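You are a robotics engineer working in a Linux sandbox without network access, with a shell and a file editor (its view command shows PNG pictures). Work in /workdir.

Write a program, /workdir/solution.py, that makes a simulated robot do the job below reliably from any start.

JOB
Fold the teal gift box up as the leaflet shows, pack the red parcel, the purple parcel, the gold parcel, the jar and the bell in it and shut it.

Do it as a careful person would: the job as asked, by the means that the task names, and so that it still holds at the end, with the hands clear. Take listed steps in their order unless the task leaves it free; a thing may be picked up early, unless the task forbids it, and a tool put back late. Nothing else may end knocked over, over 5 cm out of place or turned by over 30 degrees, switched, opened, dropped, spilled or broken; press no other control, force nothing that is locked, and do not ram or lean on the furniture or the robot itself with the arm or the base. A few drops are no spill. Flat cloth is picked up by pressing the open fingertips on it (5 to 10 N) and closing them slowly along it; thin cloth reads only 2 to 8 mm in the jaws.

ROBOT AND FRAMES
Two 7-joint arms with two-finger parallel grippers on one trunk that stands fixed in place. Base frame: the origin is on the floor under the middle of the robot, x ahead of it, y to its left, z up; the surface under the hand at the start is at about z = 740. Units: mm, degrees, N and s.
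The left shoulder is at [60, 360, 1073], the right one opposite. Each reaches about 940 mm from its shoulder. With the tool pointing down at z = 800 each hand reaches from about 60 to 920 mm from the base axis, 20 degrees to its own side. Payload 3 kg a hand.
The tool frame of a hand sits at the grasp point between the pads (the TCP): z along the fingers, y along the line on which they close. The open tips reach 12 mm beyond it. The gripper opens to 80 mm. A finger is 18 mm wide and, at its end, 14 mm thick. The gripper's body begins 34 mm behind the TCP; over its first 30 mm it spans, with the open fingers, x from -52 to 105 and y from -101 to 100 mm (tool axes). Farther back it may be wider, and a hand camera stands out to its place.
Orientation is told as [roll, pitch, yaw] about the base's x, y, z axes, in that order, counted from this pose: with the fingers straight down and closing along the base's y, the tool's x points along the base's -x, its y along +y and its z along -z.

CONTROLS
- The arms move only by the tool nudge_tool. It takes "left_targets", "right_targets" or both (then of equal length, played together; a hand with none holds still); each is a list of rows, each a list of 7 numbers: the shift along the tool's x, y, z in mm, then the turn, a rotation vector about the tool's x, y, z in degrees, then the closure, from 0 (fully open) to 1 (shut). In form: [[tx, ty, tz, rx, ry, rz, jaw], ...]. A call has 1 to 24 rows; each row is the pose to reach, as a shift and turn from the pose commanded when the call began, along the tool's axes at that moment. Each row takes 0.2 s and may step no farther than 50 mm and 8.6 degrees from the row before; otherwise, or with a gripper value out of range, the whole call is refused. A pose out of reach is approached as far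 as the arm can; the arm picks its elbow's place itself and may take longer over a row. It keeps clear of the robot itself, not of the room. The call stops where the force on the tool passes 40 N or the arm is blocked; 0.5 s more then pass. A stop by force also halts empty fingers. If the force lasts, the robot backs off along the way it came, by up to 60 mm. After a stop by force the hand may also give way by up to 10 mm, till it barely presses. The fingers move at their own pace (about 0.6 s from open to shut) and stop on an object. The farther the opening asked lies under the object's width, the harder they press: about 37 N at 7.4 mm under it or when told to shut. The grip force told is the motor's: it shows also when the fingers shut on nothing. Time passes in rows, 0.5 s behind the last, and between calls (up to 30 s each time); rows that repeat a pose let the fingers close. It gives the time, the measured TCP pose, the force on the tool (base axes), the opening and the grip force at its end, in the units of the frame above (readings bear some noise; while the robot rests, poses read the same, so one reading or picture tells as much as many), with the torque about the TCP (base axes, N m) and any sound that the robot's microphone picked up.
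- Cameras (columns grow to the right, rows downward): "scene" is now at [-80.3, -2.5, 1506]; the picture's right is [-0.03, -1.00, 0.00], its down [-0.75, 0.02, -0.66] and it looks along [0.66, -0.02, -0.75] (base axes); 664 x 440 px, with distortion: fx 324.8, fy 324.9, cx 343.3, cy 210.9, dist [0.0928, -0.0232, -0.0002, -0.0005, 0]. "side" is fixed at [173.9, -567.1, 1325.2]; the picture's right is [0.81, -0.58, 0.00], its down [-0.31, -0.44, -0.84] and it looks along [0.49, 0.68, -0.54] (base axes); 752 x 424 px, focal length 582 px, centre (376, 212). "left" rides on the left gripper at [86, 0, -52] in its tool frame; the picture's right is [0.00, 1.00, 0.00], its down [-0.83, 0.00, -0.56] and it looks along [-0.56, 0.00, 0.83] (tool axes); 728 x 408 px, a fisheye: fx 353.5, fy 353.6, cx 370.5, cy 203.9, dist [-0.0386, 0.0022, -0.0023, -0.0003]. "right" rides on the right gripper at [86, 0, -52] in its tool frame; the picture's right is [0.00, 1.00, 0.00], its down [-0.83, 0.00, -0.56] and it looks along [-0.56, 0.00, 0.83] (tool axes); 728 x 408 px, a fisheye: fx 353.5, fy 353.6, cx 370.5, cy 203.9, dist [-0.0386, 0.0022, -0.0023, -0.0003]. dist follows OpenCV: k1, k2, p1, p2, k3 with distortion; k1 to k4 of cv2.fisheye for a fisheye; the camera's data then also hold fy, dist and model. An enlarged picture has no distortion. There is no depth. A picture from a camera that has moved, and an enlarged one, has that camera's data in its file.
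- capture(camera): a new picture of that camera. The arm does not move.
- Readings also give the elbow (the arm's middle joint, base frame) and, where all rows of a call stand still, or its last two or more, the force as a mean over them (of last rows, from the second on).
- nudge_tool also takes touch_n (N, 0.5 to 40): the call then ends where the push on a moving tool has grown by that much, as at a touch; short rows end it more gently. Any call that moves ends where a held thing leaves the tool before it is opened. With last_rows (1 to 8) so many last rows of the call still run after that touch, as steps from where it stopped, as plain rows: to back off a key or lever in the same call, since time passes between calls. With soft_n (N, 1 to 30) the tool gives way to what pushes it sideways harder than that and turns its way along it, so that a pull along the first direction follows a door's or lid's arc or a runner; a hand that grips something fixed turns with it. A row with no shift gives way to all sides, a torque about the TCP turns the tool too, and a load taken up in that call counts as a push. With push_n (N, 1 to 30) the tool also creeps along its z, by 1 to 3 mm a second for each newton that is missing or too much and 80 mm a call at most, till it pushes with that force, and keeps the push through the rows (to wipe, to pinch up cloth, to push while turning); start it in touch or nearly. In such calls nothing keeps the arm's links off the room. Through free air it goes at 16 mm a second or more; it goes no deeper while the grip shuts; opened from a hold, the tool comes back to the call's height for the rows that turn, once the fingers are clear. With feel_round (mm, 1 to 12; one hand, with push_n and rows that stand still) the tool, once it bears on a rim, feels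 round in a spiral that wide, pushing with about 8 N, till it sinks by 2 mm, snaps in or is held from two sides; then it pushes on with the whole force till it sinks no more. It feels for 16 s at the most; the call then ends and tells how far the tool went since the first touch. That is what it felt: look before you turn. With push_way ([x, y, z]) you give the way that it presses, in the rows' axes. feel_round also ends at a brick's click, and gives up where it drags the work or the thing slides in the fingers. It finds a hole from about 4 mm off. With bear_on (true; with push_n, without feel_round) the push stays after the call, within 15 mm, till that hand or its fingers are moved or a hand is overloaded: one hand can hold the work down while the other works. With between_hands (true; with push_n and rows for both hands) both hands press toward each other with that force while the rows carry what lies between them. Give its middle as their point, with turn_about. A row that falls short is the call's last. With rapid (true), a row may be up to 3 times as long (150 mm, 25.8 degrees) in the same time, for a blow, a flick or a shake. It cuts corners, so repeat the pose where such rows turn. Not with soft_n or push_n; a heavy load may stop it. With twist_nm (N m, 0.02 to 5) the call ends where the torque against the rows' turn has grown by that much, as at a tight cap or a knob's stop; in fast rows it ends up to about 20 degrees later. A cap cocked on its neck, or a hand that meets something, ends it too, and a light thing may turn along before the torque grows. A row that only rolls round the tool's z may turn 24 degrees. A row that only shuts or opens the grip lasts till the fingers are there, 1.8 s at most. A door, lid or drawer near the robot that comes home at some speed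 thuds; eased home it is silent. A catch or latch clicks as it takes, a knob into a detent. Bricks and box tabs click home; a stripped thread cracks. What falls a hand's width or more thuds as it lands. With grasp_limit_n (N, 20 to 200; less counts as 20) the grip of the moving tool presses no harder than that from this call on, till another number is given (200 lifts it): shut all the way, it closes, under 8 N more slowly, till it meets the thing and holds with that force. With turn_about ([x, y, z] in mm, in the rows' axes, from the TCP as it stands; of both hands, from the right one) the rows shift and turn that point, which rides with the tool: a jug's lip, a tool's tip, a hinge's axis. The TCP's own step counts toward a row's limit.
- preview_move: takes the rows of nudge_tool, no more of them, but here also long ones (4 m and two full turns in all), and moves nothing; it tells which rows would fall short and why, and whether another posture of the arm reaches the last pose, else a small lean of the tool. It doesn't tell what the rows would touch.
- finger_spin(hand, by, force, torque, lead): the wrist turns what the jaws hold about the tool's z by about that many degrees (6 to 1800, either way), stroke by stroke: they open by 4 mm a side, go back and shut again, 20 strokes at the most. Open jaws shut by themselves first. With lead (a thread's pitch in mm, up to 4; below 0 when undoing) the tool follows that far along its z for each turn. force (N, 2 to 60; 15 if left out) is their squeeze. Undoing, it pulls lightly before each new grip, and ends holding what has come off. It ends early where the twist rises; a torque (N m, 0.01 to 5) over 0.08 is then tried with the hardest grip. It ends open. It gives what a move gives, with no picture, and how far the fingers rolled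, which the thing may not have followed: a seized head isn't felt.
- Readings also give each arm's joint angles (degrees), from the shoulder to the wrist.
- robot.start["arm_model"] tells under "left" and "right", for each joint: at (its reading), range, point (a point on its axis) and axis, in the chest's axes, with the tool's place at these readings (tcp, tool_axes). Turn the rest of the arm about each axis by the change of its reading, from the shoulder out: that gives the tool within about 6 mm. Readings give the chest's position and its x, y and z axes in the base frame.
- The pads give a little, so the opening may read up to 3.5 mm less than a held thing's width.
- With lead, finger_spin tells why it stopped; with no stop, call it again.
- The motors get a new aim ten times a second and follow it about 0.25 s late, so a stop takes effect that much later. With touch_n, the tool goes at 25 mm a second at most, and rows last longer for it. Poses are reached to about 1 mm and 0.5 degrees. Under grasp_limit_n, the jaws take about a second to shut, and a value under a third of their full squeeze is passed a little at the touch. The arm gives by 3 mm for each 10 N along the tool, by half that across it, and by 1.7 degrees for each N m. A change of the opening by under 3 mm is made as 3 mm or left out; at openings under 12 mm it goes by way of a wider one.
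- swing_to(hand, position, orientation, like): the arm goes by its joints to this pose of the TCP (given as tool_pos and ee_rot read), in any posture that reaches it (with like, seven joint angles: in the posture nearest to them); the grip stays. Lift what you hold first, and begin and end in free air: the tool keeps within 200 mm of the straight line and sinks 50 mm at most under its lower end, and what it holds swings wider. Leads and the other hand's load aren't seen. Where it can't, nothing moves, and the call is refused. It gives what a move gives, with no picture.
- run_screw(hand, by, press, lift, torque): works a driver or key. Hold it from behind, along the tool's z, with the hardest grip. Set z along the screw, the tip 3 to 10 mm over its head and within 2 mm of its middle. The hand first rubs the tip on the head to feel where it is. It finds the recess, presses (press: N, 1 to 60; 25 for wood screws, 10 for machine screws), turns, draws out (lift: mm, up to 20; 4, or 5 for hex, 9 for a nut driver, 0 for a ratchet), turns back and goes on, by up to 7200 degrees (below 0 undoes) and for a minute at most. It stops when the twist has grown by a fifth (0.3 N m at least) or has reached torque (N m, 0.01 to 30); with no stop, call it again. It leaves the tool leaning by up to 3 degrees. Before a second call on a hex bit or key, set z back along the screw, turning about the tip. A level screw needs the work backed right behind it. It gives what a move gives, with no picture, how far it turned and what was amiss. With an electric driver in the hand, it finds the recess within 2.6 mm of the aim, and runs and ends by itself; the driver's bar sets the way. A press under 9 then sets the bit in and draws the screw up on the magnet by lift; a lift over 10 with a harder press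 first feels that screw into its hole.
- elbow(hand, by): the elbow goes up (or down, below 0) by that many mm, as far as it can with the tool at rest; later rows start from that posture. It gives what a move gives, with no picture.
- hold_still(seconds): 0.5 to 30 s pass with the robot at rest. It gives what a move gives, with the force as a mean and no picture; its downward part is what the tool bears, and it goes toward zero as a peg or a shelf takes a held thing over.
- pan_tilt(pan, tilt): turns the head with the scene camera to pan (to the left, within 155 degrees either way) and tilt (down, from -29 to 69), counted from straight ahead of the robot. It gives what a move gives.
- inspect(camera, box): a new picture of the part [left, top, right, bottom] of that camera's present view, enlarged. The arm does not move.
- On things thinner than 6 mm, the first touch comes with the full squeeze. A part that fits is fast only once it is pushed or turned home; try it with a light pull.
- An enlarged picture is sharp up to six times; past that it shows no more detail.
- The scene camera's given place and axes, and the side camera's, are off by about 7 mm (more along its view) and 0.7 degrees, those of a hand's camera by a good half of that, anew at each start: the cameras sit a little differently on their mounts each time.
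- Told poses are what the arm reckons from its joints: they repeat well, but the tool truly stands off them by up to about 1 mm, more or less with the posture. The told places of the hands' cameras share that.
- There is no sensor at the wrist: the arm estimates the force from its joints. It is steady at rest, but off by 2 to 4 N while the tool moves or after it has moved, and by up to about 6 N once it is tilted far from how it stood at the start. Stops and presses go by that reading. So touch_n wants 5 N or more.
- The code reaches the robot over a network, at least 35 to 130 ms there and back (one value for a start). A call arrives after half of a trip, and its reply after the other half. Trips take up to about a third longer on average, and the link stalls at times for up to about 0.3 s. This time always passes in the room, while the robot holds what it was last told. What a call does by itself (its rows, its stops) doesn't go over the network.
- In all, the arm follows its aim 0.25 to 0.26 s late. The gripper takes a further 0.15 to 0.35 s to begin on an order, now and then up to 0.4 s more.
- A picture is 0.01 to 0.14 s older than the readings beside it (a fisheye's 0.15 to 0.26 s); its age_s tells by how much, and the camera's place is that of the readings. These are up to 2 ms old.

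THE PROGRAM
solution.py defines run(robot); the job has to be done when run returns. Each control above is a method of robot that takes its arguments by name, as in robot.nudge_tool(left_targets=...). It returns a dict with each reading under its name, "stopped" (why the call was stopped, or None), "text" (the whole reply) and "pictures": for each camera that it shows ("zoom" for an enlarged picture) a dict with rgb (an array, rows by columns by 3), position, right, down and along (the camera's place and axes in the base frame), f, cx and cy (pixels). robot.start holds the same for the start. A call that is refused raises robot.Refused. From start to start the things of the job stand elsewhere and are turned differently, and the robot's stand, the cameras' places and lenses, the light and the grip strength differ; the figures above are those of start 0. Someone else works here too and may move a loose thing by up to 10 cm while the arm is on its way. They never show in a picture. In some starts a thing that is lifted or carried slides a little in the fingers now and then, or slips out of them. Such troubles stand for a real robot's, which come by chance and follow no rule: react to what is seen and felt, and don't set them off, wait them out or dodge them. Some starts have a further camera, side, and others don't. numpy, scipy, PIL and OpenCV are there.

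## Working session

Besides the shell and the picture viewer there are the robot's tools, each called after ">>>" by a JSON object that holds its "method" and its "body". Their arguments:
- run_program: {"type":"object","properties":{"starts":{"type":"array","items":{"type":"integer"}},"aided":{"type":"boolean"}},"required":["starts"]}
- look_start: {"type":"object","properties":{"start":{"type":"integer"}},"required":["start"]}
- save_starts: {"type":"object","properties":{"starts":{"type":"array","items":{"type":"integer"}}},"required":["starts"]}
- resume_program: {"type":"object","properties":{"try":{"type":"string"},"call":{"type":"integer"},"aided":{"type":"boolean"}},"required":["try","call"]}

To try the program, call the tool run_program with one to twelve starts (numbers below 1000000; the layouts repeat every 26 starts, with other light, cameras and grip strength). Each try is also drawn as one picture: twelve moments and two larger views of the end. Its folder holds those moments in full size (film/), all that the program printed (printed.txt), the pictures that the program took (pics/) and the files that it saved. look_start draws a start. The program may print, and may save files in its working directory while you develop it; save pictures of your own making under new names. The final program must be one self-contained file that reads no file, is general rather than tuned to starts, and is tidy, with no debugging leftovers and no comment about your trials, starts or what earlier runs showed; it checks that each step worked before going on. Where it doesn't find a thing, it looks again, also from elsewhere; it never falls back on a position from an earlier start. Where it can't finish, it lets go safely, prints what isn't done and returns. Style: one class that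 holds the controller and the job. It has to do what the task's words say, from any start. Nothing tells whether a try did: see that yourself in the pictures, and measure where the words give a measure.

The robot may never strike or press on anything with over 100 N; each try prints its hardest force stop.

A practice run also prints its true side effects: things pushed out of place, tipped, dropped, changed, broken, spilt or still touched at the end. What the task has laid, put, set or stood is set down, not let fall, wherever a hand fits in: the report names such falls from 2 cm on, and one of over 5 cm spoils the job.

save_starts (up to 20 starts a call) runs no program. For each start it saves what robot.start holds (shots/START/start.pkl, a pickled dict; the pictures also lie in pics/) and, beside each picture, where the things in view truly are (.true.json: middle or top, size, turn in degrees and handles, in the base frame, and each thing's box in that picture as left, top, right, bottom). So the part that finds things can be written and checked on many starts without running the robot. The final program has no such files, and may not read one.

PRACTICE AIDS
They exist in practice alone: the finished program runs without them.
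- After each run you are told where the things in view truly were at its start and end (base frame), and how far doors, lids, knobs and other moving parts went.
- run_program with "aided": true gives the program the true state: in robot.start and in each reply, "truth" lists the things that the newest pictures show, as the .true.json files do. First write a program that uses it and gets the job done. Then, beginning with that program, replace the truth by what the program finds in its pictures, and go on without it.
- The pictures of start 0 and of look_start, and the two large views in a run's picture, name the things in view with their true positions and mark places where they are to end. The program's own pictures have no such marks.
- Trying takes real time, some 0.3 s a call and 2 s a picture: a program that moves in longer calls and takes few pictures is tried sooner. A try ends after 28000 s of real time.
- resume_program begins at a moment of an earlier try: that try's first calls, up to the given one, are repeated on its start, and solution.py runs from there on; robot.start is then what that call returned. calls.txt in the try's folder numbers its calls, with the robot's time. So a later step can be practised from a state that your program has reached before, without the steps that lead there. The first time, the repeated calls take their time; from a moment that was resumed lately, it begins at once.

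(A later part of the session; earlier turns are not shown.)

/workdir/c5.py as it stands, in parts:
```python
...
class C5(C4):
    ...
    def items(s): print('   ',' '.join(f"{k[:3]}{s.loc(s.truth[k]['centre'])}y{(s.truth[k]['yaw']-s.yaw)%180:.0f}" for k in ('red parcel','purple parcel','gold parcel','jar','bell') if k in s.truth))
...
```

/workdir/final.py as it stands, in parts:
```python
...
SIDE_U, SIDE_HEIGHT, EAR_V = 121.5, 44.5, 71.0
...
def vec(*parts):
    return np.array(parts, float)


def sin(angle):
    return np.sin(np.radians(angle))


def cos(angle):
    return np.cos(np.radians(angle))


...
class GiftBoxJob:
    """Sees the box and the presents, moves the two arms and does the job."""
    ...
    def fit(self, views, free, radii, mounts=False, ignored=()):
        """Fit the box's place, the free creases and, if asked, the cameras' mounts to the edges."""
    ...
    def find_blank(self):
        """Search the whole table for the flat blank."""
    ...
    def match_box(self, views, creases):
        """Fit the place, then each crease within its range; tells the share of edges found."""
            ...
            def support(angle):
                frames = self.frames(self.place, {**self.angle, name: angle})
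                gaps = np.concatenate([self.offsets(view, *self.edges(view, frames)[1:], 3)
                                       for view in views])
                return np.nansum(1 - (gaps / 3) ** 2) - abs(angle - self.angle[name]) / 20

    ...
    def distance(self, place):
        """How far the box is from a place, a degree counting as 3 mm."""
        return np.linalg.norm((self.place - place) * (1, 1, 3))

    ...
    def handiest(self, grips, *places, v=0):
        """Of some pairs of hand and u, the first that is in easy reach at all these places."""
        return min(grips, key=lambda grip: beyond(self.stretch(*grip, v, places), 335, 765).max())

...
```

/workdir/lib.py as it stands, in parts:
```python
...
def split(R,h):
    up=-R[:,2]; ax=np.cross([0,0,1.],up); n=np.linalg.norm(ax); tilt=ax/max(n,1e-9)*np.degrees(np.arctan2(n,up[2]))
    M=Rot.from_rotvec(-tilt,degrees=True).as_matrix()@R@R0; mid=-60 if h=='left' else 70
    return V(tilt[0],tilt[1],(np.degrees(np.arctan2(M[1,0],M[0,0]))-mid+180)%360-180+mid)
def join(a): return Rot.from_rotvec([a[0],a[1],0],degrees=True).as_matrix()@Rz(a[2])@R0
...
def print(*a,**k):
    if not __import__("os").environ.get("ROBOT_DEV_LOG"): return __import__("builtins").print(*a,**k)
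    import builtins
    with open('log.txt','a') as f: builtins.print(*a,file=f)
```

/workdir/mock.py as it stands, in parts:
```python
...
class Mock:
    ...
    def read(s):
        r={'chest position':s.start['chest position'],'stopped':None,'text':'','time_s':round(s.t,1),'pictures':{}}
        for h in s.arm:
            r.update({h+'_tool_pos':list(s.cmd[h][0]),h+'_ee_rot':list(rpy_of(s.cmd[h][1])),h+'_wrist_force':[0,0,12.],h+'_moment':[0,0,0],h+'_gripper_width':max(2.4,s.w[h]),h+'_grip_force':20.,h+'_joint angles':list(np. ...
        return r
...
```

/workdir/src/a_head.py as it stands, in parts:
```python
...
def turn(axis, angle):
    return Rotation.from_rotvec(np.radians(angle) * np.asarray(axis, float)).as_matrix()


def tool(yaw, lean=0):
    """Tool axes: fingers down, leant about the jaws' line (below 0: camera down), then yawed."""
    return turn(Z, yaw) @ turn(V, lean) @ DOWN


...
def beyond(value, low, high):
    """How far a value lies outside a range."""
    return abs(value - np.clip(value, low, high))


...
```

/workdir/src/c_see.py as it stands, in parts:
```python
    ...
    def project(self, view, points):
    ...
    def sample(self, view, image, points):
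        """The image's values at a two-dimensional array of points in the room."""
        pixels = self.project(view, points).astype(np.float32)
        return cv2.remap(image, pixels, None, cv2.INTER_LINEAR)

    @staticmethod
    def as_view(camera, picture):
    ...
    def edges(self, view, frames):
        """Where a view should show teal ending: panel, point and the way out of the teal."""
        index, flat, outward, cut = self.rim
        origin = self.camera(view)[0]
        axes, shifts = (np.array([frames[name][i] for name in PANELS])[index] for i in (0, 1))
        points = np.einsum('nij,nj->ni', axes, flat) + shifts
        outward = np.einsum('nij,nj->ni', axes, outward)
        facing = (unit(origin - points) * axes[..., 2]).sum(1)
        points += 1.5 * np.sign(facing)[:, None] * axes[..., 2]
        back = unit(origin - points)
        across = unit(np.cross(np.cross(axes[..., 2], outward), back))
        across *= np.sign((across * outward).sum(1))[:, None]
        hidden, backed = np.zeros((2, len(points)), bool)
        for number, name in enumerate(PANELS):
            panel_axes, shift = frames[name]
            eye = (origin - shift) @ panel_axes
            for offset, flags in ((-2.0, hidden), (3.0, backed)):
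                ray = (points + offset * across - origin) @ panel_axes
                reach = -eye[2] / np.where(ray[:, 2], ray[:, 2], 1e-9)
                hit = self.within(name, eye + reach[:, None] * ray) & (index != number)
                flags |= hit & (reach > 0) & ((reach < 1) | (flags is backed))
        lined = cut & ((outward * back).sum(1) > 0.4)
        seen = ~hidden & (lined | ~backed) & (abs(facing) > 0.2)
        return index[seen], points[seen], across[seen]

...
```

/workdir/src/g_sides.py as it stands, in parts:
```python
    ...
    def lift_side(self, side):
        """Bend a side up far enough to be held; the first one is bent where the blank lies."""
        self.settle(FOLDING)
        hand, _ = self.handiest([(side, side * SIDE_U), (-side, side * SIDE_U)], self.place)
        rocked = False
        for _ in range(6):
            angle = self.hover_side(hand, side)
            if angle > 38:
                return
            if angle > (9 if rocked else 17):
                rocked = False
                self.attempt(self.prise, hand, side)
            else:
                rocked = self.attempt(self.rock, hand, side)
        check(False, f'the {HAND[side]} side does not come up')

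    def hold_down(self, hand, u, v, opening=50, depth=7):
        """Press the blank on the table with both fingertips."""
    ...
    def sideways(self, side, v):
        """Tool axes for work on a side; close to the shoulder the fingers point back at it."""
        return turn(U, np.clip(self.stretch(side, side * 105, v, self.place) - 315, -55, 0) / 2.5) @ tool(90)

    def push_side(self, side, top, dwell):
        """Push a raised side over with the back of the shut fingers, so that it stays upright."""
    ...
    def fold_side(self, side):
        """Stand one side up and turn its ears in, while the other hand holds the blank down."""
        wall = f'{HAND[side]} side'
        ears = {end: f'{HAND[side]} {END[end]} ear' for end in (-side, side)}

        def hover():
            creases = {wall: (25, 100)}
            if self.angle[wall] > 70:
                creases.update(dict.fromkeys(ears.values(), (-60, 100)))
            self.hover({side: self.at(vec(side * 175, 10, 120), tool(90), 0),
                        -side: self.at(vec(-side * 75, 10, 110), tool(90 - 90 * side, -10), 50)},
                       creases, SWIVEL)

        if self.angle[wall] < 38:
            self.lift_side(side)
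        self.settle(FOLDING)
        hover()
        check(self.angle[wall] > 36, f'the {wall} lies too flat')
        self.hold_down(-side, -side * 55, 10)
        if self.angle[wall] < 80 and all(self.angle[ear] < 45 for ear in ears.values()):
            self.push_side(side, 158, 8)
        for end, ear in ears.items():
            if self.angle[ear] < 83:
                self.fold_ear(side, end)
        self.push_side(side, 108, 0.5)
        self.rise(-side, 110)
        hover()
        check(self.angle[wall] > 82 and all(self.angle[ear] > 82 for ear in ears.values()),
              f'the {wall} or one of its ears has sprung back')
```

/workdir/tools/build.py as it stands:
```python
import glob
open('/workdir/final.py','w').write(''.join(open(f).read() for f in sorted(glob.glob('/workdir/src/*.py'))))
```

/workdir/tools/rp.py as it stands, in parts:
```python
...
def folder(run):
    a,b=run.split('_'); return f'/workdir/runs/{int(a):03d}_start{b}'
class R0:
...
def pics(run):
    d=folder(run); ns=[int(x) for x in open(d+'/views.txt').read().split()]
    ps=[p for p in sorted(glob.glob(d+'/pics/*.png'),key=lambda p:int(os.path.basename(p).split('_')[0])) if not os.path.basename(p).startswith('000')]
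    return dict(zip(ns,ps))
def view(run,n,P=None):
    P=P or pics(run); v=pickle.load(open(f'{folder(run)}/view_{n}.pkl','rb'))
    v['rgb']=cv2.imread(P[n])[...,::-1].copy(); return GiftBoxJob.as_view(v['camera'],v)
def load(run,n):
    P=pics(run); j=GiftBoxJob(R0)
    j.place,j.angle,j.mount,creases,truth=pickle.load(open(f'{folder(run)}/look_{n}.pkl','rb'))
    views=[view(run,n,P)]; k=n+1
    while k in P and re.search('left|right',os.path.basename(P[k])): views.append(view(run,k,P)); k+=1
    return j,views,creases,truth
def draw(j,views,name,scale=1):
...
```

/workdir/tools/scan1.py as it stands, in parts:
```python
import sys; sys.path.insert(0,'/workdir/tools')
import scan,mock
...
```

```bash
cd /workdir && grep -H "hold_down" runs/076_*/full.txt | grep -E "\(.* [0-9]\) F|\(.* 1[0-9]\) F" | sed 's/runs.076_start//; s/.full.txt//; s/ \(RS\|LS\|RB\|LB\|RF\|LF\|WT\|IW\|FW\|FL\|BW\|LID\|RW\|LW\)-\?[0-9]*//g; s/hold_down:[0-9]*//' | cut -c1-100; grep -H STOP runs/076_start{33,38}/log.txt | cut -c1-120
```

```text
10:#188 t270  L(-49 10 16) F(-3 -6 20) w49.8 g0 q(-45 42 46 137 -59 22 -43)
10:#230 t346  R(49 10 16) F(7 -1 11) w49.9 g0 q(12 57 38 99 -46 33 -14)
10:#272 t420  L(-49 82 16) F(-3 -8 19) w80.0 g0 q(-40 48 45 124 -52 29 -50)
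2:#139 t204  L(-49 10 16) F(-1 -4 19) w49.8 g0 q(-47 42 46 139 -62 22 -39)
2:#180 t279  R(49 11 16) F(5 -5 15) w50.2 g1 q(14 58 38 97 -45 34 -17)
2:#221 t353  L(-49 82 16) F(-0 -7 21) w79.7 g0 q(-43 47 46 127 -53 28 -47)
27:#142 t203  L(-49 10 16) F(0 -5 20) w49.6 g0 q(-56 43 45 133 -52 26 -60)
27:#191 t274  L(-49 10 16) F(0 -5 21) w50.0 g0 q(-59 44 47 135 -56 26 -57)
27:#231 t340  L(-49 10 16) F(1 -6 21) w49.6 g0 q(-60 44 47 134 -56 27 -58)
27:#275 t407  L(-49 10 16) F(-1 -6 22) w49.6 g0 q(-59 44 47 135 -55 26 -57)
29:#137 t203  L(-50 10 16) F(-3 -4 24) w49.7 g0 q(-54 38 46 146 -66 19 -42)
29:#178 t281  R(48 10 16) F(5 -2 15) w50.4 g0 q(19 58 38 96 -46 34 -10)
29:#219 t357  L(-50 82 16) F(-3 -4 24) w79.6 g0 q(-50 44 46 135 -57 25 -48)
33:#144 t216  L(-49 10 16) F(-1 -5 18) w49.9 g0 q(-38 48 44 123 -50 28 -49)
33:#181 t291  L(-49 10 17) F(-2 -6 21) w49.7 g0 q(-39 48 44 123 -49 29 -52)
33:#211 t328  R(48 11 17) F(2 -0 12) w50.1 g0 q(16 65 35 79 -37 41 -29)
33:#247 t398  R(48 11 16) F(3 -3 14) w49.9 g0 q(14 65 36 80 -37 41 -30)
33:#295 t460  L(-49 83 17) F(-1 -5 20) w79.4 g0 q(-33 53 42 110 -42 34 -57)
34:#142 t207  L(-49 10 16) F(-3 -4 20) w49.6 g0 q(-48 45 47 133 -58 25 -45)
34:#183 t281  R(49 11 17) F(1 -2 14) w49.9 g0 q(16 62 38 87 -42 38 -23)
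34:#224 t355  L(-49 82 16) F(-1 -6 21) w79.8 g0 q(-41 49 44 120 -48 30 -53)
38:#122 t176  L(-49 10 16) F(0 -6 23) w49.8 g0 q(-63 40 46 143 -59 22 -57)
38:#164 t254  R(48 11 16) F(1 -2 13) w49.9 g0 q(30 68 36 73 -39 43 -17)
38:#201 t329  R(49 11 16) F(4 -1 12) w49.9 g0 q(28 67 36 75 -40 42 -18)
38:#251 t402  L(-50 82 16) F(-4 -9 22) w79.4 g0 q(-59 46 47 131 -54 29 -60)
46:#139 t201  L(-49 11 17) F(-2 -2 16) w50.1 g1 q(-37 51 42 114 -42 32 -60)
46:#172 t262  L(-49 10 16) F(-2 -7 17) w49.8 g0 q(-38 50 42 114 -43 32 -59)
46:#200 t302  L(-49 10 17) F(-2 -6 16) w49.8 g0 q(-39 50 42 115 -43 32 -59)
5:#150 t215  L(-49 10 16) F(-1 -4 20) w49.7 g0 q(-53 40 46 141 -60 21 -46)
5:#191 t291  R(49 10 17) F(2 -6 15) w49.7 g0 q(20 62 37 87 -42 38 -18)
5:#233 t364  L(-49 83 16) F(-3 -3 21) w79.9 g0 q(-48 47 46 128 -53 28 -52)
9:#154 t223  L(-49 10 16) F(-0 -3 22) w49.6 g0 q(-52 41 46 140 -61 22 -44)
9:#195 t296  R(49 11 16) F(3 -3 14) w49.6 g0 q(18 60 37 91 -42 36 -18)
9:#236 t370  L(-49 82 16) F(0 -5 23) w79.6 g0 q(-47 47 46 128 -53 28 -50)
runs/076_start33/log.txt:  #161 push_side:933 STOP stopped in row 11 (left hand): the force on the tool passed its limit
runs/076_start33/log.txt:  #228 push_side:933 STOP stopped in row 11 (right hand): the force on the tool passed its limi
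runs/076_start33/log.txt:  #319 lock_front:1052 STOP stopped in row 5 (right hand): the held thing left the tool; the co
runs/076_start33/log.txt:  #470 lower:551 STOP stopped in row 6 (right hand): the force on the tool changed by as much a
runs/076_start33/log.txt:  #471 lower:551 STOP stopped in row 4 (right hand): the force on the tool changed by as much a
runs/076_start38/log.txt:  #181 push_side:933 STOP stopped in row 11 (right hand): the force on the tool passed its limi
runs/076_start38/log.txt:  #461 put:1341 STOP stopped in row 8 (right hand): the held thing left the tool; the commanded
runs/076_start38/log.txt:  #613 enter_wings:1453 STOP stopped in row 6 (left hand): the force on the tool passed its lim
```

```bash
cd /workdir && cat > /tmp/b.py <<'EOF'
import pickle,sys,numpy as np
sys.path.insert(0,'/tmp')
def tr(run):
    a,b=run.split('_'); f=open(f'/workdir/runs/{int(a):03d}_start{b}/trace.pkl','rb')
    while True:
        try: yield pickle.load(f)
        except EOFError: return
run,a,b=sys.argv[1],int(sys.argv[2]),int(sys.argv[3])
for n,tag,name,k,r in tr(run):
    if a<=n<=b and name in('nudge_tool','hold_still'):
        print(n,tag,'L',r['left_tool_pos'],r['left_wrist_force'],r['left_moment'],'R',r['right_tool_pos'],r['right_wrist_force'])
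EOF
python /tmp/b.py 76_27 140 148; python /tmp/b.py 76_27 228 236;  python /tmp/b.py 76_33 155 161
```

```text
142 hold_down:912 L [543.6, 358.3, 756.4] [-4.9, -0.3, 20.0] [-0.04, 0.13, 0.06] R [542.0, 133.8, 872.2] [0.5, -0.2, -0.6]
147 push_side:933 L [544.1, 358.7, 756.4] [-3.2, 1.5, 19.5] [0.04, 0.13, -0.03] R [512.9, 200.7, 779.9] [-2.4, -8.7, 4.4]
148 push_side:936 L [544.1, 360.2, 756.4] [-0.8, -0.6, 1.5] [-0.01, -0.08, 0.0] R [515.6, 208.9, 778.9] [0.2, -1.4, 5.2]
231 hold_down:912 L [537.0, 366.3, 756.3] [-5.5, -0.6, 21.2] [0.07, 0.11, 0.13] R [538.4, 142.4, 872.6] [-0.6, 0.8, -1.1]
236 push_side:933 L [538.6, 370.6, 756.5] [-0.1, -1.4, 0.6] [0.05, -0.08, -0.03] R [509.8, 187.5, 788.5] [0.4, 0.3, -0.3]
155 fold_ear:957 L [591.9, 236.4, 756.4] [-1.2, 4.0, 17.2] [0.32, 0.11, 0.02] R [535.3, 70.6, 776.1] [-1.4, -0.2, 0.1]
156 fold_ear:958 L [591.9, 236.4, 756.4] [-0.9, 3.9, 16.8] [0.3, 0.14, 0.05] R [489.9, 69.1, 836.7] [-0.1, 0.5, -1.3]
157 fold_ear:953 L [591.9, 236.3, 756.4] [-0.8, 2.1, 17.3] [0.29, 0.11, 0.04] R [646.4, 64.8, 776.9] [1.5, -0.2, 0.1]
158 fold_ear:955 L [591.9, 236.3, 756.4] [-0.8, 2.6, 16.8] [0.29, 0.1, 0.03] R [622.6, 70.1, 776.2] [1.3, 0.4, -0.8]
159 fold_ear:957 L [591.9, 236.3, 756.4] [-1.0, 2.5, 17.1] [0.29, 0.1, 0.04] R [622.8, 70.0, 776.3] [1.0, 0.4, -0.8]
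160 fold_ear:958 L [591.9, 236.3, 756.4] [-0.2, 1.9, 15.9] [0.27, 0.12, 0.05] R [668.3, 67.3, 836.0] [0.7, -0.2, -0.9]
161 push_side:933 L [592.9, 239.8, 756.8] [-1.1, -0.7, -0.7] [0.14, -0.22, 0.02] R [560.5, 58.5, 788.3] [1.1, 0.5, 1.0]
```

```bash
cd /workdir && for s in 2 5 9 10 29 34; do grep -E "push_side|fold_ear:958" runs/076_start$s/full.txt | sed 's/ q([^)]*)//g; s/ \(WT\|IW\|FW\|FL\|BW\|LID\|RW\|LW\)-\?[0-9]*//g; s/ w[0-9.]* g[0-9]*//g' | sed -n '6,9p' | cut -c1-130; echo; done;  W=150 ./f 76_27 193 209 | grep -v conf
```

```text
#155 t242 fold_ear:958 R(118 88 96) F(-1 -1 -1) RB89 LS55 RS87 LB0 LF-0
#156 t244 push_side:933 R(130 -18 49) F(29 -3 12) RS92 RF88 LS55 RB89 LB0 LF-0
#157 t245 push_side:937 L(-55 12 16) F(-15 1 21) R(130 -18 49) F(27 -2 11) RS92 RF88 LS55 RB89 LB0 LF-0
#158 t247 push_side:938 R(146 -21 119) F(0 -1 -0) LS55 RS92 RF88 LB0 LF-0 RB89

#166 t253 fold_ear:958 R(118 89 96) F(0 1 -1) RB90 LS62 RS83 LB0 LF-0
#167 t256 push_side:933 R(128 -19 49) F(24 -5 10) RS92 RF90 LS62 RB90 LB0 LF-0
#168 t256 push_side:937 L(-53 12 16) F(-12 1 17) R(128 -19 49) F(23 -5 10) RS92 RF90 LS62 RB90 LB0 LF-0
#169 t258 push_side:938 R(146 -21 119) F(-0 -1 1) LS62 RS92 LB0 RF90 LF-0 RB90

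#170 t259 fold_ear:958 R(118 88 96) F(-1 0 0) RB90 LS59 RS84 LB1 LF0
#171 t262 push_side:933 R(129 -18 49) F(24 -3 11) RS92 RF88 LS59 RB90 LB1 LF0
#172 t263 push_side:937 L(-54 12 16) F(-10 2 19) R(129 -18 49) F(24 -3 11) RS92 RF88 LS59 RB90 LB1 LF0
#173 t265 push_side:938 R(145 -20 119) F(-1 1 -0) LS59 RS92 LB1 RF88 LF0 RB90

#204 t308 fold_ear:958 R(117 88 96) F(3 1 -3) RB90 LS50 RS89 LB0 LF-0
#205 t310 push_side:933 R(129 -19 48) F(25 -2 8) RS92 RF89 LS50 RB90 LB0 LF-0
#206 t311 push_side:937 L(-54 12 16) F(-16 -0 18) R(128 -19 48) F(25 -2 8) RS92 RF89 LS50 RB90 LB0 LF-0
#207 t313 push_side:938 R(146 -21 120) F(2 1 -2) LS50 RS92 RF89 LB0 LF-0 RB90

#153 t241 fold_ear:958 R(117 89 96) F(-1 0 1) RB89 LS54 RS86 LB0 LF-0
#154 t244 push_side:933 R(130 -18 49) F(28 -4 12) RS92 RF88 LS54 RB89 LB0 LF-0
#155 t245 push_side:937 L(-55 12 16) F(-15 2 22) R(130 -18 49) F(28 -3 12) RS92 RF88 LS54 RB89 LB0 LF-0
#156 t247 push_side:938 R(146 -20 119) F(0 0 -0) LS54 RS92 LB0 RF88 LF-0 RB89

#158 t245 fold_ear:958 R(118 88 96) F(-0 -1 0) RB91 LS63 RS84 LB0 LF-0
#159 t247 push_side:933 R(128 -19 49) F(20 -3 10) RS92 RF88 LS63 RB91 LB0 LF-0
#160 t248 push_side:937 L(-54 12 16) F(-11 2 17) R(128 -19 49) F(20 -3 10) RS92 RF88 LS63 RB91 LB0 LF-0
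#161 t250 push_side:938 R(145 -21 119) F(-1 -0 0) LS63 RS92 LB0 RF88 LF-0 RB91

#196 t280 fold_ear:953 R(120 -68 37) F(-1 -1 -2) w55.5 g0 RF109 RS87 LS62 BW0 FW0 LB0 WT-0 LF-0 IW-0
#197 t281 fold_ear:955 R(116 -44 37) F(2 -3 -1) w15.2 g0 RF162 RS94 LS62 BW0 FW0 LB0 LF-0 WT-0 RB-9
#198 t283 fold_ear:957 L(-49 10 16) F(0 -5 22) w50.0 g0 R(116 -44 36) F(0 -1 -1) w16.6 g2 RF159 RS92 LS62 BW0 FW0 LB0 LF-0 WT-0 RB-9
#199 t286 fold_ear:958 R(117 -89 97) F(0 -0 -1) w55.9 g0 RF88 LS62 BW0 RS80 FW0 LB0 LF-0 WT-0 IW-0
#200 t290 fold_ear:953 R(119 67 37) F(-1 2 -1) w55.9 g0 RB116 RS84 LS62 BW0 FW0 LB0 RW1 LF-0 RF88
#201 t292 fold_ear:955 R(116 44 36) F(1 2 -1) w17.4 g1 RB160 RS90 LS62 BW0 RF88 FW0 LB0 LF-0 WT-0
#202 t294 fold_ear:957 L(-49 11 16) F(-0 -4 21) w50.0 g1 R(116 44 36) F(1 2 -1) w17.4 g1 RB160 RS90 LS62 BW0 RF88 FW0 LB0 LF-0 WT-0
#203 t296 fold_ear:958 R(117 88 96) F(0 1 -2) w56.2 g0 RB90 LS62 BW0 RS80 FW0 LB0 LF-0 WT-0 RW1
#204 t299 push_side:933 R(127 -17 48) F(19 1 5) w0.0 g24 RS92 RF88 LS62 BW0 RB90 FW0 LB0 LF-0 WT-0
#205 t300 push_side:937 L(-53 11 16) F(-9 -2 19) w49.6 g0 R(127 -17 48) F(18 1 5) w0.0 g24 RS92 RF88 LS62 BW0 RB90 FW0 LB0 LF-0 WT-0
#206 t302 push_side:938 R(145 -20 120) F(0 0 -2) w0.0 g24 LS62 BW0 RS80 FW0 RF88 LB0 LF-0 WT-0 RB90
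#207 t303 fold_side:987 L(-49 10 109) F(2 1 -1) w49.6 g0 RS80 RF88 LS62 RB90 BW0 LB0 FW0 LF-0 WT-0
#208 t304 hover:682 L(-77 10 122) F(1 -1 -1) w49.6 g0 R(175 10 132) F(-0 -0 -0) w0.0 g24 LS62 RS80 RB90 LB0 RF88 LF-0 BW0 FW0 WT-0
 #209 look (527 317 -90) d(-6 2 -0) sh0.52 err(-0.8 -1.3 0.2) RS79/80 RF92/88 RB89/90
```

```bash
cd /workdir && cat mock.py | head -120; cat tools/dry.py; grep -h "fold_ear:953" runs/076_start46/full.txt | cut -c1-150
```

```text
"""Kinematic stand-in for the robot: reports reach, joint margins and arm-arm gap."""
from arm import *
import copy,builtins
class Refused(Exception): pass
class Mock:
    Refused=Refused
    def __init__(s,n=0,state=None,quiet=False):
        s.start=pickle.load(open(f'/workdir/shots/{n}/start.pkl','rb')); st=state or s.start
        s.arm={h:Arm(s.start['arm_model'][h],np.array(s.start['chest position'])) for h in ('left','right')}
        for a in s.arm.values(): a.rng[3,0]=np.radians(29)
        s.q={h:np.radians(st[h+'_joint angles']) for h in s.arm}; s.w={h:st[h+'_gripper_width'] for h in s.arm}
        s.cmd={h:(np.array(st[h+'_tool_pos']),rot(st[h+'_ee_rot'])) for h in s.arm}; s.t=0; s.swings=0; s.log=[]; s.quiet=quiet; s.tag=''
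        s.start={**s.start,**s.read(),'pictures':s.start['pictures']}
    def read(s):
        r={'chest position':s.start['chest position'],'stopped':None,'text':'','time_s':round(s.t,1),'pictures':{}}
        for h in s.arm:
            r.update({h+'_tool_pos':list(s.cmd[h][0]),h+'_ee_rot':list(rpy_of(s.cmd[h][1])),h+'_wrist_force':[0,0,12.],h+'_moment':[0,0,0],h+'_gripper_width':max(2.4,s.w[h]),h+'_grip_force':20.,h+'_joint angles':list(np.degrees(s.q[h])),h+'_elbow':list(s.arm[h].fk(s.q[h])[2][3])})
        return r
    def gap(s): return gap(balls(s.arm['left'].rods(s.q['left'],IN['left'])),balls(s.arm['right'].rods(s.q['right'],IN['right'])))
    def nudge_tool(s,left_targets=None,right_targets=None,**k):
        T={h:t for h,t in (('left',left_targets),('right',right_targets)) if t}; c0=dict(s.cmd); g=999; err=0; lim=(999,''); dq=0
        for i in range(len(next(iter(T.values())))):
            for h,t in T.items():
                p0,R0_=c0[h]; p=p0+R0_@np.array(t[i][:3]); R=R0_@Rot.from_rotvec(t[i][3:6],degrees=True).as_matrix()
                q,e=s.arm[h].ik(s.q[h],p,R); dq=max(dq,np.degrees(abs(q-s.q[h])).max()); s.q[h]=q; s.cmd[h]=(p,R); s.w[h]=80*(1-t[i][6]); err=max(err,e)
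                m=np.degrees(np.minimum(q-s.arm[h].rng[:,0],s.arm[h].rng[:,1]-q)); lim=min(lim,(round(m.min()),f'{h[0]}j{m.argmin()+1}'))
            g=min(g,s.gap()); s.t+=.2
        s.t+=.6; s.log.append((s.tag,round(g),round(err),lim,round(dq)))
        if not s.quiet: builtins.print(f'   mock {len(s.log)} {"".join(h[0] for h in T)} gap {g:.0f} err {err:.0f} lim {lim} dq {dq:.0f}')
        return s.read()
    def swing_to(s,hand,position,orientation,like):
        p,R=np.array(position,float),rot(orientation); a=s.arm[hand]; q,e=a.ik(np.radians(like),p,R); s.swings+=1
        for _ in range(25):
            n=s.null(hand,q); d=n@(np.radians(like)-q)
            if abs(d)<0.01: break
            q,e=a.ik(np.clip(q+n*np.clip(d*0.7,-.25,.25),*a.rng.T),p,R)
        s.q[hand]=q; s.cmd[hand]=(p,R); s.t+=2
        return s.read()
    def null(s,h,q):
        t,R,P,A=s.arm[h].fk(q); return np.linalg.svd(np.vstack([np.cross(A,t-P).T/1000,A.T]))[2][-1]
    def swivel(s,h):
        t,R,P,A=s.arm[h].fk(s.q[h]); S=np.array([60,-360*IN[h],1073.]); ax=P[4]-S; ax/=np.linalg.norm(ax); e=P[3]-S; side=np.cross(ax,[0,0,1.]); side/=np.linalg.norm(side)
        return np.degrees(np.arctan2(IN[h]*e@side,e@np.cross(side,ax)))
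    def __getattr__(s,n): return lambda **k:s.read()
IN={'left':-1,'right':1}
def state(run,i):
    f=open(run+'/trace.pkl','rb'); L=[]
    try:
        while 1: L.append(pickle.load(f))
    except EOFError: pass
    return L[i-1][2]
NAMES='upper elbow fore bar wrist link flange hand body1 body2 cam black fingers'.split()
def closest(m):
    A=m.arm['left'].rods(m.q['left'],-1); B=m.arm['right'].rods(m.q['right'],1)
    L=sorted((round(gap(balls([a]),balls([b]))),NAMES[i],NAMES[j]) for i,a in enumerate(A) for j,b in enumerate(B))
    return ' '.join(f'{a}-{b}:{g}' for g,a,b in L[:3])
"""Dry run of final.py on the kinematic mock: reach, joint margins, arm gap, clearance per step."""
import sys; sys.path.insert(0,'/workdir')
import final, pickle, json, glob, numpy as np, inspect, collections
from final import *
from mock import Mock
final.check=lambda c,t:None
class M(Mock):
    def nudge_tool(s,**k):
        for h in ('left','right'):
            t=k.get(h+'_targets')
            if t:
                assert len(t)<=24; p=np.zeros(3); r=Rotation.identity()
                for x in t:
                    q=Rotation.from_rotvec(x[3:6],degrees=True)
                    assert np.linalg.norm(np.array(x[:3])-p)<50 and np.degrees((r.inv()*q).magnitude())<8.6,(s.tag,x); p=np.array(x[:3]); r=q
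        return super().nudge_tool(**k)
    def hold_still(s,seconds): s.t+=seconds; return s.read()
STEPS='calibrate rock prise drag hover_side slide hold_down push_side fold_ear fold_side raise_front roll_front lock_front fold_front take_tray raise_back fold_wing fold_lid hover_present pick set_aside put pack tip_lid enter_wings tuck_flap lid_is_shut settle run'.split()
class Dry(GiftBoxJob):
    def __init__(s,n):
        s.n=n; super().__init__(M(n,quiet=True)); s.clear=collections.defaultdict(lambda:(999,'')); s.target=None; s.notes=[]
        s.T={t['name']:t for f in glob.glob(f'/workdir/shots/{n}/pics/*.true.json') for t in json.load(open(f))['things']}
    def take(s,camera,points=None): return s.as_view(camera,s.robot.start['pictures'][camera])
    def calibrate(s):
        b=s.T['teal gift box']; s.overview=s.take('scene'); vs=[s.take(c) for c in ('scene','left','right')]
        s.search_box(vs[0],[vec(*b['centre'][:2],b['yaw'])]); s.fit(vs,[],[24,18,12,8,6,4,3,3],True)
        s.find_blank=lambda:None; s.fit=lambda *a,**k:None; m={k:v.copy() for k,v in s.mount.items()}
        super().calibrate(); s.mount=m
    def see_present(s,name,view,region):
        if name not in s.things: t=s.T[name]; s.note_present(name,vec(*t['centre'][:2],t['yaw']))
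        if view['camera']!='scene': s.target=name
        return 0
    def look(s,c=None): return 0
    def lock_front(s): s.clicks=2; super().lock_front()
    def match_box(s,*a): s.support={0:-abs(s.angle['lid']-s.lid)}; s.angle['lid']=s.lid
    lid=0
    def tuck_flap(s): super().tuck_flap(); s.lid=92
    def rock(s,h,sd): super().rock(h,sd); s.angle[f'{HAND[sd]} side']=16; s.floor[h]=1
    def best_place(s,zone,**a):
        p=super().best_place(zone,**a)
        if p is not s.place and s.angle['left side']>36: s.notes.append(f'{"FLPS"[[id(x["zone"]) for x in (FOLDING,LIDDING,PACKING,SHUTTING)].index(id(zone))]}{p[:2].astype(int)}m{s.zone_margin(zone,[p])[0]:.0f}')
        return p
    def path_to(s,g,h,sd):
        p=super().path_to(g,h,sd)
        if np.linalg.norm(g-s.place)>40: s.notes.append(f'path m{s.zone_margin(s.rim[1][s.rim[3]],p).min():.0f}')
        return p
    def set_aside(s,h,n,g): s.notes.append(f'aside {n[:4]}'); super().set_aside(h,n,g)
    def nudge(s,rows,**k):
        names=[f.function for f in inspect.stack(0)]; tag=next(n for n in names if n in STEPS); s.robot.tag=tag
        for name in s.things:
            if name==s.target or (name in [*BOX,*s.packed] and tag not in('pick','set_aside','hover_present')): continue
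            others=[o for o in s.things if o!=name]
            c=min(s.clearance(s.hand_points(*w),others).min() for row in rows.values() for w in row)
            s.clear[tag]=min(s.clear[tag],(round(c),name.split()[0]))
        super().nudge(rows,**k)
def one(n):
    j=Dry(n); j.run(); out=[f'{n} t{j.robot.t:.0f} sw{j.robot.swings} edge {j.edge:.0f} '+' '.join(j.notes)]
    by=collections.defaultdict(list)
    for l in j.robot.log: by[l[0]].append(l)
    for tag,L in by.items():
        g=min(l[1] for l in L); e=max(l[2] for l in L); lim=min(l[3] for l in L); dq=max(l[4] for l in L); c=j.clear[tag]
        bad=[x for x,ok in ((f'gap{g}',g>8),(f'err{e}',e<2),(f'{lim[1]}:{lim[0]}',lim[0]>2),(f'dq{dq}',dq<32),(f'{c[1]}{c[0]}',c[0]>5)) if not ok]
        if bad: out.append(f'{tag}[{" ".join(bad)}]')
    return ' '.join(out)
if __name__=='__main__':
    from multiprocessing import Pool
    final.print=lambda *a:None
    ns=[int(a) for a in sys.argv[1:]] or range(26)
    with Pool(2) as p:
        for o in p.imap(one,ns): print(o,flush=True)
#148 t222 fold_ear:953 R(120 -68 36) F(-0 -1 -1) w56.1 g0 q(10 58 39 90 -44 49 67) RF110 RS90 LS53 BW0 FW-0 LB0 WT-0 LF-0 IW-0
#152 t231 fold_ear:953 R(180 118 36) F(-1 -3 -0) w56.4 g0 q(21 84 34 29 -36 72 38) RB-14 LS53 RW0 BW0 FW-0 LB0 RS84 LF-0 WT-0
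  #152 fold_ear:953 STOP  short by 9.0 mm and 0.0 degrees)
#177 t265 fold_ear:953 R(187 115 37) F(-0 -1 -1) w56.4 g0 q(23 87 34 23 -36 74 35) RB-19 LS53 RW0 BW0 FW0 LB0 RS86 LF-0 WT-0
  #177 fold_ear:953 STOP  short by 7.0 mm and 0.0 degrees)
#205 t305 fold_ear:953 R(186 114 36) F(-1 -1 -0) w55.8 g0 q(24 87 31 23 -33 74 35) RB-20 LS53 RW0 BW0 FW0 LB0 RS87 LF-0 WT-0
  #205 fold_ear:953 STOP  short by 7.0 mm and 0.0 degrees)
```

```bash
cd /workdir && python - <<'EOF'
import re
def sub(f,a,b,n=1):
    s=open(f).read(); assert s.count(a)>=1,(f,a); open(f,'w').write(s.replace(a,b) if n==0 else s.replace(a,b,n))
g='src/g_sides.py'
sub(g,"hand, _ = self.handiest([(side, side * SIDE_U), (-side, side * SIDE_U)], self.place)",
      "hand = min((side, -side), key=lambda hand: beyond(\n            self.stretch(hand, side * vec(10, SIDE_U), 0, self.place), 320, 785).max())")
sub(g,'''        """Tool axes for work on a side; close to the shoulder the fingers point back at it."""
        return turn(U, np.clip(self.stretch(side, side * 105, v, self.place) - 315, -55, 0) / 2.5) @ tool(90)''',
'''        """Tool axes for work on a side, leant where it lies close to the shoulder or far from it."""
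        stretch = self.stretch(side, side * 105, v, self.place)
        return turn(U, np.interp(stretch, (260, 315, 775, 835), (-22, 0, 0, 15))) @ tool(90)''')
sub(g,"self.hold_down(-side, -side * 55, 10)","self.hold_down(-side, -side * 62, 16)")
sub(g,"if self.angle[wall] < 80 and all","if self.angle[wall] < 86 and all")
sub(g,"self.push_side(side, 108, 0.5)","self.push_side(side, 102, 0.5)")
EOF
python tools/build.py; export OMP_NUM_THREADS=1 OPENBLAS_NUM_THREADS=1; nproc; time python tools/dry.py
```

```text
1
0 t638 sw37 edge 409 F[484 208]m15 path m22 F[484 208]m15 L[484 224]m19 P[489 184]m19 prise[red4] push_side[gap8]
1 t658 sw35 edge 463 F[522 312]m16 path m29 F[522 312]m16 L[547 184]m-9 P[542 208]m-3 aside gold prise[red2] push_side[gap8] fold_ear[purple5] pick[err5 rj4:0 lid2] set_aside[bell-13]
2 t593 sw31 edge 360 F[489 208]m17 path m20 F[489 208]m17 prise[red2] push_side[gap8]
3 t600 sw33 edge 315 F[449 248]m18 path m17 F[449 248]m18 push_side[gap7]
4 t651 sw38 edge 409 F[469 320]m18 path m39 F[469 320]m18 L[514 240]m11 P[489 304]m14 push_side[gap8]
5 t604 sw33 edge 410 F[489 256]m16 path m20 F[489 256]m16 prise[bell2] push_side[gap8]
6 t640 sw36 edge 409 F[484 240]m15 path m17 F[484 240]m15 P[524 168]m15 aside gold push_side[gap8] fold_wing[purple-4]
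7 t637 sw37 edge 517 F[577 200]m18 path m28 F[577 200]m18 P[597 152]m39 aside gold prise[jar5] push_side[gap8]
8 t631 sw35 edge 463 F[523 224]m17 path m21 F[523 224]m17 P[543 152]m17 aside bell push_side[gap8]
9 t616 sw34 edge 422 F[491 248]m17 path m15 F[491 248]m17 P[521 160]m17 settle[dq34] prise[red4] push_side[gap8]
10 t617 sw36 edge 409 F[489 192]m17 path m23 F[489 192]m17 L[489 216]m20 push_side[gap8]
11 t651 sw36 edge 459 F[518 224]m14 path m24 F[518 224]m14 L[503 240]m17 P[538 200]m17 aside gold push_side[gap8]
12 t684 sw38 edge 405 F[470 320]m16 path m50 F[470 320]m16 L[450 320]m15 P[485 272]m16 aside gold aside jar prise[red4] push_side[gap8]
13 t631 sw37 edge 208 F[342  56]m-18 path m-22 L[317 208]m15 aside gold settle[err132 rj6:0] hover_side[lj4:0 dq40] rock[red-14] prise[red-8] fold_side[red-4] hold_down[red-8] push_side[gap6 dq50 red-21] fold_ear[rj4:0 dq73 bell-9] fold_front[rj4:0] raise_front[rj7:0] roll_front[err16 rj3:0 dq37] lock_front[err21 rj6:0] take_tray[red-2] fold_wing[lj5:0 dq41 left-10] pick[leaflet5] tip_lid[gap3] enter_wings[lj4:0] tuck_flap[lj4:1]
14 t600 sw32 edge 405 F[490 192]m16 path m26 F[490 192]m16 push_side[gap8] fold_wing[purple1]
15 t640 sw35 edge 463 F[523 288]m20 path m15 F[523 288]m20 L[508 272]m14 P[553 232]m14 push_side[gap8] fold_wing[red-4]
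16 t609 sw34 edge 364 F[474 272]m15 path m16 F[474 272]m15 push_side[gap8]
17 t638 sw37 edge 463 F[523 248]m4 path m-1 F[523 248]m4 L[508 208]m11 P[543 152]m25 push_side[gap8] fold_ear[left-1] fold_wing[left-10]
18 t618 sw34 edge 463 F[523 192]m11 path m10 L[508 272]m14 P[543 232]m20 push_side[gap8] fold_wing[left-19]
19 t644 sw36 edge 521 F[580 288]m15 path m28 F[580 288]m15 L[570 216]m11 P[620 200]m14 prise[bell2] push_side[gap8] fold_wing[purple-4]
20 t677 sw39 edge 562 F[622 232]m18 path m46 F[622 232]m18 L[607 152]m29 P[642 152]m24 aside gold S[632 216]m130 push_side[gap8] fold_wing[lj4:0] tuck_flap[gap3]
21 t631 sw35 edge 455 F[514 200]m5 path m3 F[514 200]m5 L[499 232]m17 P[534 184]m14 prise[red2] push_side[gap8]
22 t576 sw31 edge 409 F[489 192]m36 path m27 push_side[gap8] fold_wing[purple1]
23 t614 sw34 edge 414 F[488 224]m21 path m42 F[488 224]m21 L[518 208]m16 push_side[gap8] fold_wing[purple-4]
24 t617 sw35 edge 405 F[490 192]m16 path m23 F[490 192]m16 L[485 240]m14 push_side[gap8] fold_ear[purple4]
25 t626 sw36 edge 360 F[470 320]m15 path m26 F[470 320]m15 P[510 216]m18 push_side[gap8]
real	2m26.896s
user	4m43.258s
sys	0m2.541s
```

```bash
cd /workdir && python - <<'EOF'
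def sub(f,a,b,n=1):
    s=open(f).read(); assert s.count(a)>=1,(f,a); open(f,'w').write(s.replace(a,b) if n==0 else s.replace(a,b,n))
sub('src/c_see.py',"""        seen = ~hidden & (lined | ~backed) & (abs(facing) > 0.2)
""","""        pixels = self.project(view, points)
        shown = ((pixels > 0) & (pixels < view['rgb'].shape[1::-1])).all(1)
        seen = shown & ~hidden & (lined | ~backed) & (abs(facing) > 0.2)
""")
EOF
python tools/build.py; cat > /tmp/c.py <<'EOF'
import sys; sys.path.insert(0,'/workdir/tools')
from rp import *
import time
rng=np.random.default_rng(0)
def one(run):
    out=[]
    for line in open(folder(run)+'/log.txt'):
        m=re.match(r'\s*#(\d+) (conf|look)',line)
        if not m: continue
        n=int(m.group(1))
        if m.group(2)=='look' and rng.random()<0.7: continue
        j,views,creases,truth=load(run,n); p0,a0=j.place,dict(j.angle)
        try:
            good=j.match_box(views,creases or {}); found=sum(j.support.values()); d0=j.distance(p0)
            a=rng.uniform(0,360); r=rng.uniform(25,100); j.angle=dict(a0); p1=j.place=p0+vec(r*cos(a),r*sin(a),rng.uniform(-10,10))
            bad=j.match_box(views,creases or {}); out.append((n,m.group(2),good,found,d0,bad,sum(j.support.values()),j.distance(p1),j.distance(p0)))
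        except Exception as e: print(run,n,repr(e)[:100])
    return out
from multiprocessing import Pool
with Pool(2) as p: R=dict(zip(sys.argv[1:],p.map(one,sys.argv[1:])))
for run,o in R.items():
    print(run,'good:',' '.join(f'{x[0]}:{x[2]:.2f}/{x[3]:.0f}' for x in sorted(o,key=lambda x:x[2])[:9]))
    print('   bad:',' '.join(f'{x[0]}:{x[5]:.2f}/{x[6]:.0f}/d{x[7]:.0f}/e{x[8]:.0f}' for x in sorted((x for x in o if x[8]>12),key=lambda x:-x[5])[:6]), 'median good',np.median([x[2] for x in o]).round(2))
EOF
export OMP_NUM_THREADS=1 OPENBLAS_NUM_THREADS=1; time python /tmp/c.py 76_2 76_5 76_34 76_38
```

```text
76_2 good: 542:0.20/71 511:0.22/79 481:0.23/84 451:0.24/86 322:0.24/130 342:0.26/133 397:0.28/141 317:0.28/145 392:0.30/156
   bad: 131:0.31/184/d36/e12 102:0.23/133/d11/e38 42:0.23/96/d46/e41 46:0.22/51/d11/e37 299:0.16/95/d21/e26 439:0.15/89/d22/e18 median good 0.48
76_5 good: 478:0.37/138 447:0.38/196 452:0.39/193 397:0.41/204 402:0.43/224 372:0.46/231 234:0.47/242 347:0.49/248 192:0.51/231
   bad: 142:0.24/145/d29/e20 56:0.24/98/d54/e31 113:0.23/133/d11/e43 60:0.23/99/d11/e39 311:0.18/105/d19/e28 136:0.15/66/d29/e68 median good 0.61
76_34 good: 532:0.26/91 475:0.27/92 560:0.28/96 344:0.33/105 504:0.35/121 232:0.39/170 463:0.42/246 225:0.43/234 340:0.43/129
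   bad: 184:0.24/109/d12/e20 488:0.15/32/d24/e80 273:0.15/53/d25/e39 560:0.14/48/d30/e42 57:0.13/48/d26/e109 93:0.13/78/d19/e37 median good 0.51
76_38 good: 617:0.19/92 424:0.28/145 252:0.30/173 259:0.37/179 536:0.38/186 429:0.38/199 470:0.38/224 247:0.39/275 595:0.39/143
   bad: 198:0.23/136/d11/e23 18:0.21/76/d24/e31 57:0.19/50/d28/e71 161:0.18/102/d24/e20 318:0.17/60/d19/e17 247:0.15/100/d13/e22 median good 0.51
real	0m45.222s
user	1m27.229s
sys	0m0.450s
```

```bash
cd /workdir && for s in 2 5 9 10 27 29 33 34 38 46; do echo -n "$s: "; grep -E "rock:(833|839|843|846|849)" runs/076_start$s/full.txt | grep -v STOP | python3 -c "
import sys,re
for l in sys.stdin:
    tag=re.search(r'rock:(\d+)',l).group(1); m=re.search(r'([LR])\((-?\d+) (-?\d+) (-?\d+)\) F\((\S+) (\S+) (\S+)\) w(\S+) g(\d+)',l); a=re.findall(r'([LR]S)(-?\d+)',l)
    ang=dict(a).get(m.group(1)+'S','?')
    if tag=='833': print(f' | {m.group(1)} Fz{m.group(7)}',end='')
    elif tag in('839','843'): print(f' w{m.group(8)}g{m.group(9)}F{m.group(7)}',end='')
    elif tag=='846': print(f' -> w{m.group(8)}g{m.group(9)}F{m.group(7)} a{ang}',end='')
    else: print(f' rest{ang}',end='')
print()"; done
```

```text
2:  | L Fz16 w43.9g8F25 w43.0g17F24 -> w40.1g9F22 a38 rest16 | R Fz11 w43.4g9F24 w43.2g17F24 -> w40.3g9F20 a38 rest16
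5:  | L Fz15 w43.2g8F24 w42.8g15F25 -> w40.3g7F23 a38 rest16 | R Fz13 w43.6g9F21 w42.8g17F21 -> w40.0g8F21 a38 rest16
9:  | L Fz16 w43.5g10F23 w41.8g14F23 w34.2g8F23 -> w32.5g0F19 a0 rest0 | L Fz15 w43.2g10F23 w41.7g14F24 -> w39.3g6F20 a37 rest16 | R Fz12 w43.4g10F24 w42.3g16F26 -> w40.0g7F22 a38 rest16
10:  | L Fz14 w43.4g6F25 w43.0g13F26 w40.5g13F26 -> w38.5g8F24 a36 rest15 | R Fz9 w43.5g6F27 w43.2g12F27 w43.0g21F27 -> w40.0g12F29 a37 rest16 | R Fz10 w43.9g6F27 w43.8g12F26 w41.9g17F26 -> w33.9g0F4 a23 -> w31.8g0F25 a23 rest23
27:  | L Fz14 w43.3g9F26 w42.9g19F26 -> w39.2g6F23 a37 rest16 | R Fz8 w43.3g9F24 w42.9g18F24 -> w35.9g0F17 a11 rest11 | R Fz9 w43.3g9F24 w42.5g16F24 -> w40.0g6F20 a45 rest45
29:  | L Fz19 w43.5g7F27 w43.2g15F28 -> w40.5g8F23 a38 rest16 | R Fz12 w43.5g7F23 w43.2g15F23 -> w36.1g0F17 a9 rest9 | R Fz10 w43.5g8F26 w43.0g15F26 -> w39.8g7F26 a47 rest22
33:  | L Fz13 w43.7g5F24 w43.5g12F25 w43.5g20F25 -> w40.0g10F22 a38 rest16 | R Fz11 w43.5g6F23 w43.2g12F23 w41.9g17F23 -> w32.9g0F17 a10 rest10 | R Fz12 w44.2g6F22 w43.5g12F22 w42.6g18F22 -> w38.0g6F18 a48 rest23
34:  | L Fz13 w43.2g9F25 w43.2g19F25 -> w40.3g10F22 a38 rest16 | R Fz12 w44.1g10F21 w43.2g17F22 -> w40.3g7F19 a38 rest16
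38:  | L Fz15 w43.3g11F25 w41.5g16F24 -> w39.0g6F23 a37 rest16 | R Fz10 w43.6g12F24 w41.7g18F26 -> w39.0g7F25 a36 rest15
46:  | L Fz14 w43.5g7F22 w43.2g16F22 -> w40.5g8F22 a39 rest17 | R Fz10 w43.8g7F23 w43.2g15F23 -> w36.9g0F19 a10 rest10 | R Fz10 w44.1g7F23 w43.2g13F23 w42.0g23F23 -> w37.5g6F18 a42 rest43
```

```bash
cd /workdir && grep -v conf runs/076_start10/log.txt | cut -c1-110 | sed 's/  */ /g' | head -34; cat > /tmp/d.py <<'EOF'
import sys; sys.path.insert(0,'/workdir/tools')
from rp import *
rows=[]
for run in sys.argv[1:]:
    P=pics(run); ns=sorted(P); j=GiftBoxJob(R0)
    vs=[view(run,n,P) for n in ns[:5]]; j.overview=vs[0]; j.take=lambda *a:vs[0]; j.find_blank(); print(run,ns[:6],j.place)
    vs=vs[1:]; j.fit(vs, [], (24, 18, 12, 8, 6, 4, 3, 3), mounts=True); print(j.place,j.mount)
    rows.append(draw(j,vs,None,0.62))
W=max(r.shape[1] for r in rows); cv2.imwrite('/workdir/view/rp.png',np.vstack([np.pad(r,((0,0),(0,W-r.shape[1]),(0,0))) for r in rows]))
EOF
python /tmp/d.py 76_10 76_5 76_9
```

```text
#0 t0 prepare 
!! prepare: the views of the box disagree
#13 t19 prepare 
!! prepare: the views of the box disagree
#25 t38 prepare 
!! prepare: the views of the box disagree
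#37 t57 prepare 
#47 t71 lift_side -1
 #50 look (603 223 27) d(-0 0 0) sh0.63 err(-0.7 -1.6 0.1) 
 place (488 192 -90) margin 19 edge 413
 #55 look (603 223 27) d(0 -0 0) sh0.52 err(-0.4 -1.7 0.1) LS-0/0
#56 t82 rock -1 -1
 #70 look (610 225 27) d(-1 -1 0) sh0.52 err(-0.1 -1.9 -0.8) LS16/15
#71 t110 prise -1 -1
 #83 look (597 218 27) d(3 -1 -0) sh0.47 err(-0.8 -1.0 -0.1) LS51/50
#84 t125 lift_side 1
 #87 look (596 218 27) d(-0 0 -0) sh0.66 err(-1.3 -0.9 -0.1) 
 place (488 192 -90) margin 19 edge 413
 #92 look (597 218 27) d(1 -0 0) sh0.52 err(-0.6 -1.0 -0.1) LS51/50
 #106 look (488 187 -90) d(0 -0 -0) sh0.40 err(-4.8 -0.9 -1.4) 
 stay (488 187 -90) margin 14 edge 413
 #112 look (488 187 -90) d(-0 -0 -0) sh0.31 err(-4.8 -1.0 -1.4) RS12/1
#115 t171 rock 1 1
 #130 look (492 200 -91) d(-5 4 -1) sh0.31 err(-3.2 -1.3 -1.3) RS-2/16
#133 t202 rock 1 1
 #144 rock:846 STOP stopped in row 14 (right hand): the held thing left the tool; the commanded pose is now t
!! rock: the side's edge has slipped off the finger
 #150 look (494 215 -91) d(-7 1 -0) sh0.35 err(-1.3 -1.4 -0.5) RS18/23
#153 t231 prise 1 1
 #166 look (495 195 -93) d(2 2 -1) sh0.38 err(-3.8 -1.3 -0.9) RS56/62
#169 t246 fold_side 1
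 #172 look (495 195 -93) d(-0 0 -0) sh0.45 err(-4.0 -1.3 -1.1) 
 stay (495 195 -93) margin 18 edge 413
 #179 look (497 194 -93) d(1 2 0) sh0.42 err(-3.0 0.6 -0.6) RS58/62
76_10 [4, 5, 6, 8, 10, 11] [ 547.6  341.2 -153.8]
[ 547.5  336.5 -152.6] {'scene': array([-1.3,  0.2, 19.4,  0. ,  0. , -0.2]), 'left': array([ 3.2,  2.1,  2.3, -0. ,  0.3, -0.7]), 'right': array([0., 0., 0., 0., 0., 0.])}
76_5 [4, 5, 6, 8, 10, 11] [ 511.4  333.3 -159. ]
[ 515.3  329.7 -160.2] {'scene': array([1.3, 0.1, 2.7, 0. , 0.3, 0.1]), 'left': array([-3.2,  1.6,  6.7,  0.5,  0.2,  0.1]), 'right': array([0., 0., 0., 0., 0., 0.])}
76_9 [4, 5, 6, 8, 10, 11] [609.3 203.4  27.3]
[598.6 190.3  27.3] {'scene': array([  2.3,   4.6, -14.4,  -0. ,   0.5,  -0.4]), 'left': array([ 0. , -0.4, -0.3, -0.2, -0.1,  0.1]), 'right': array([0., 0., 0., 0., 0., 0.])}
```

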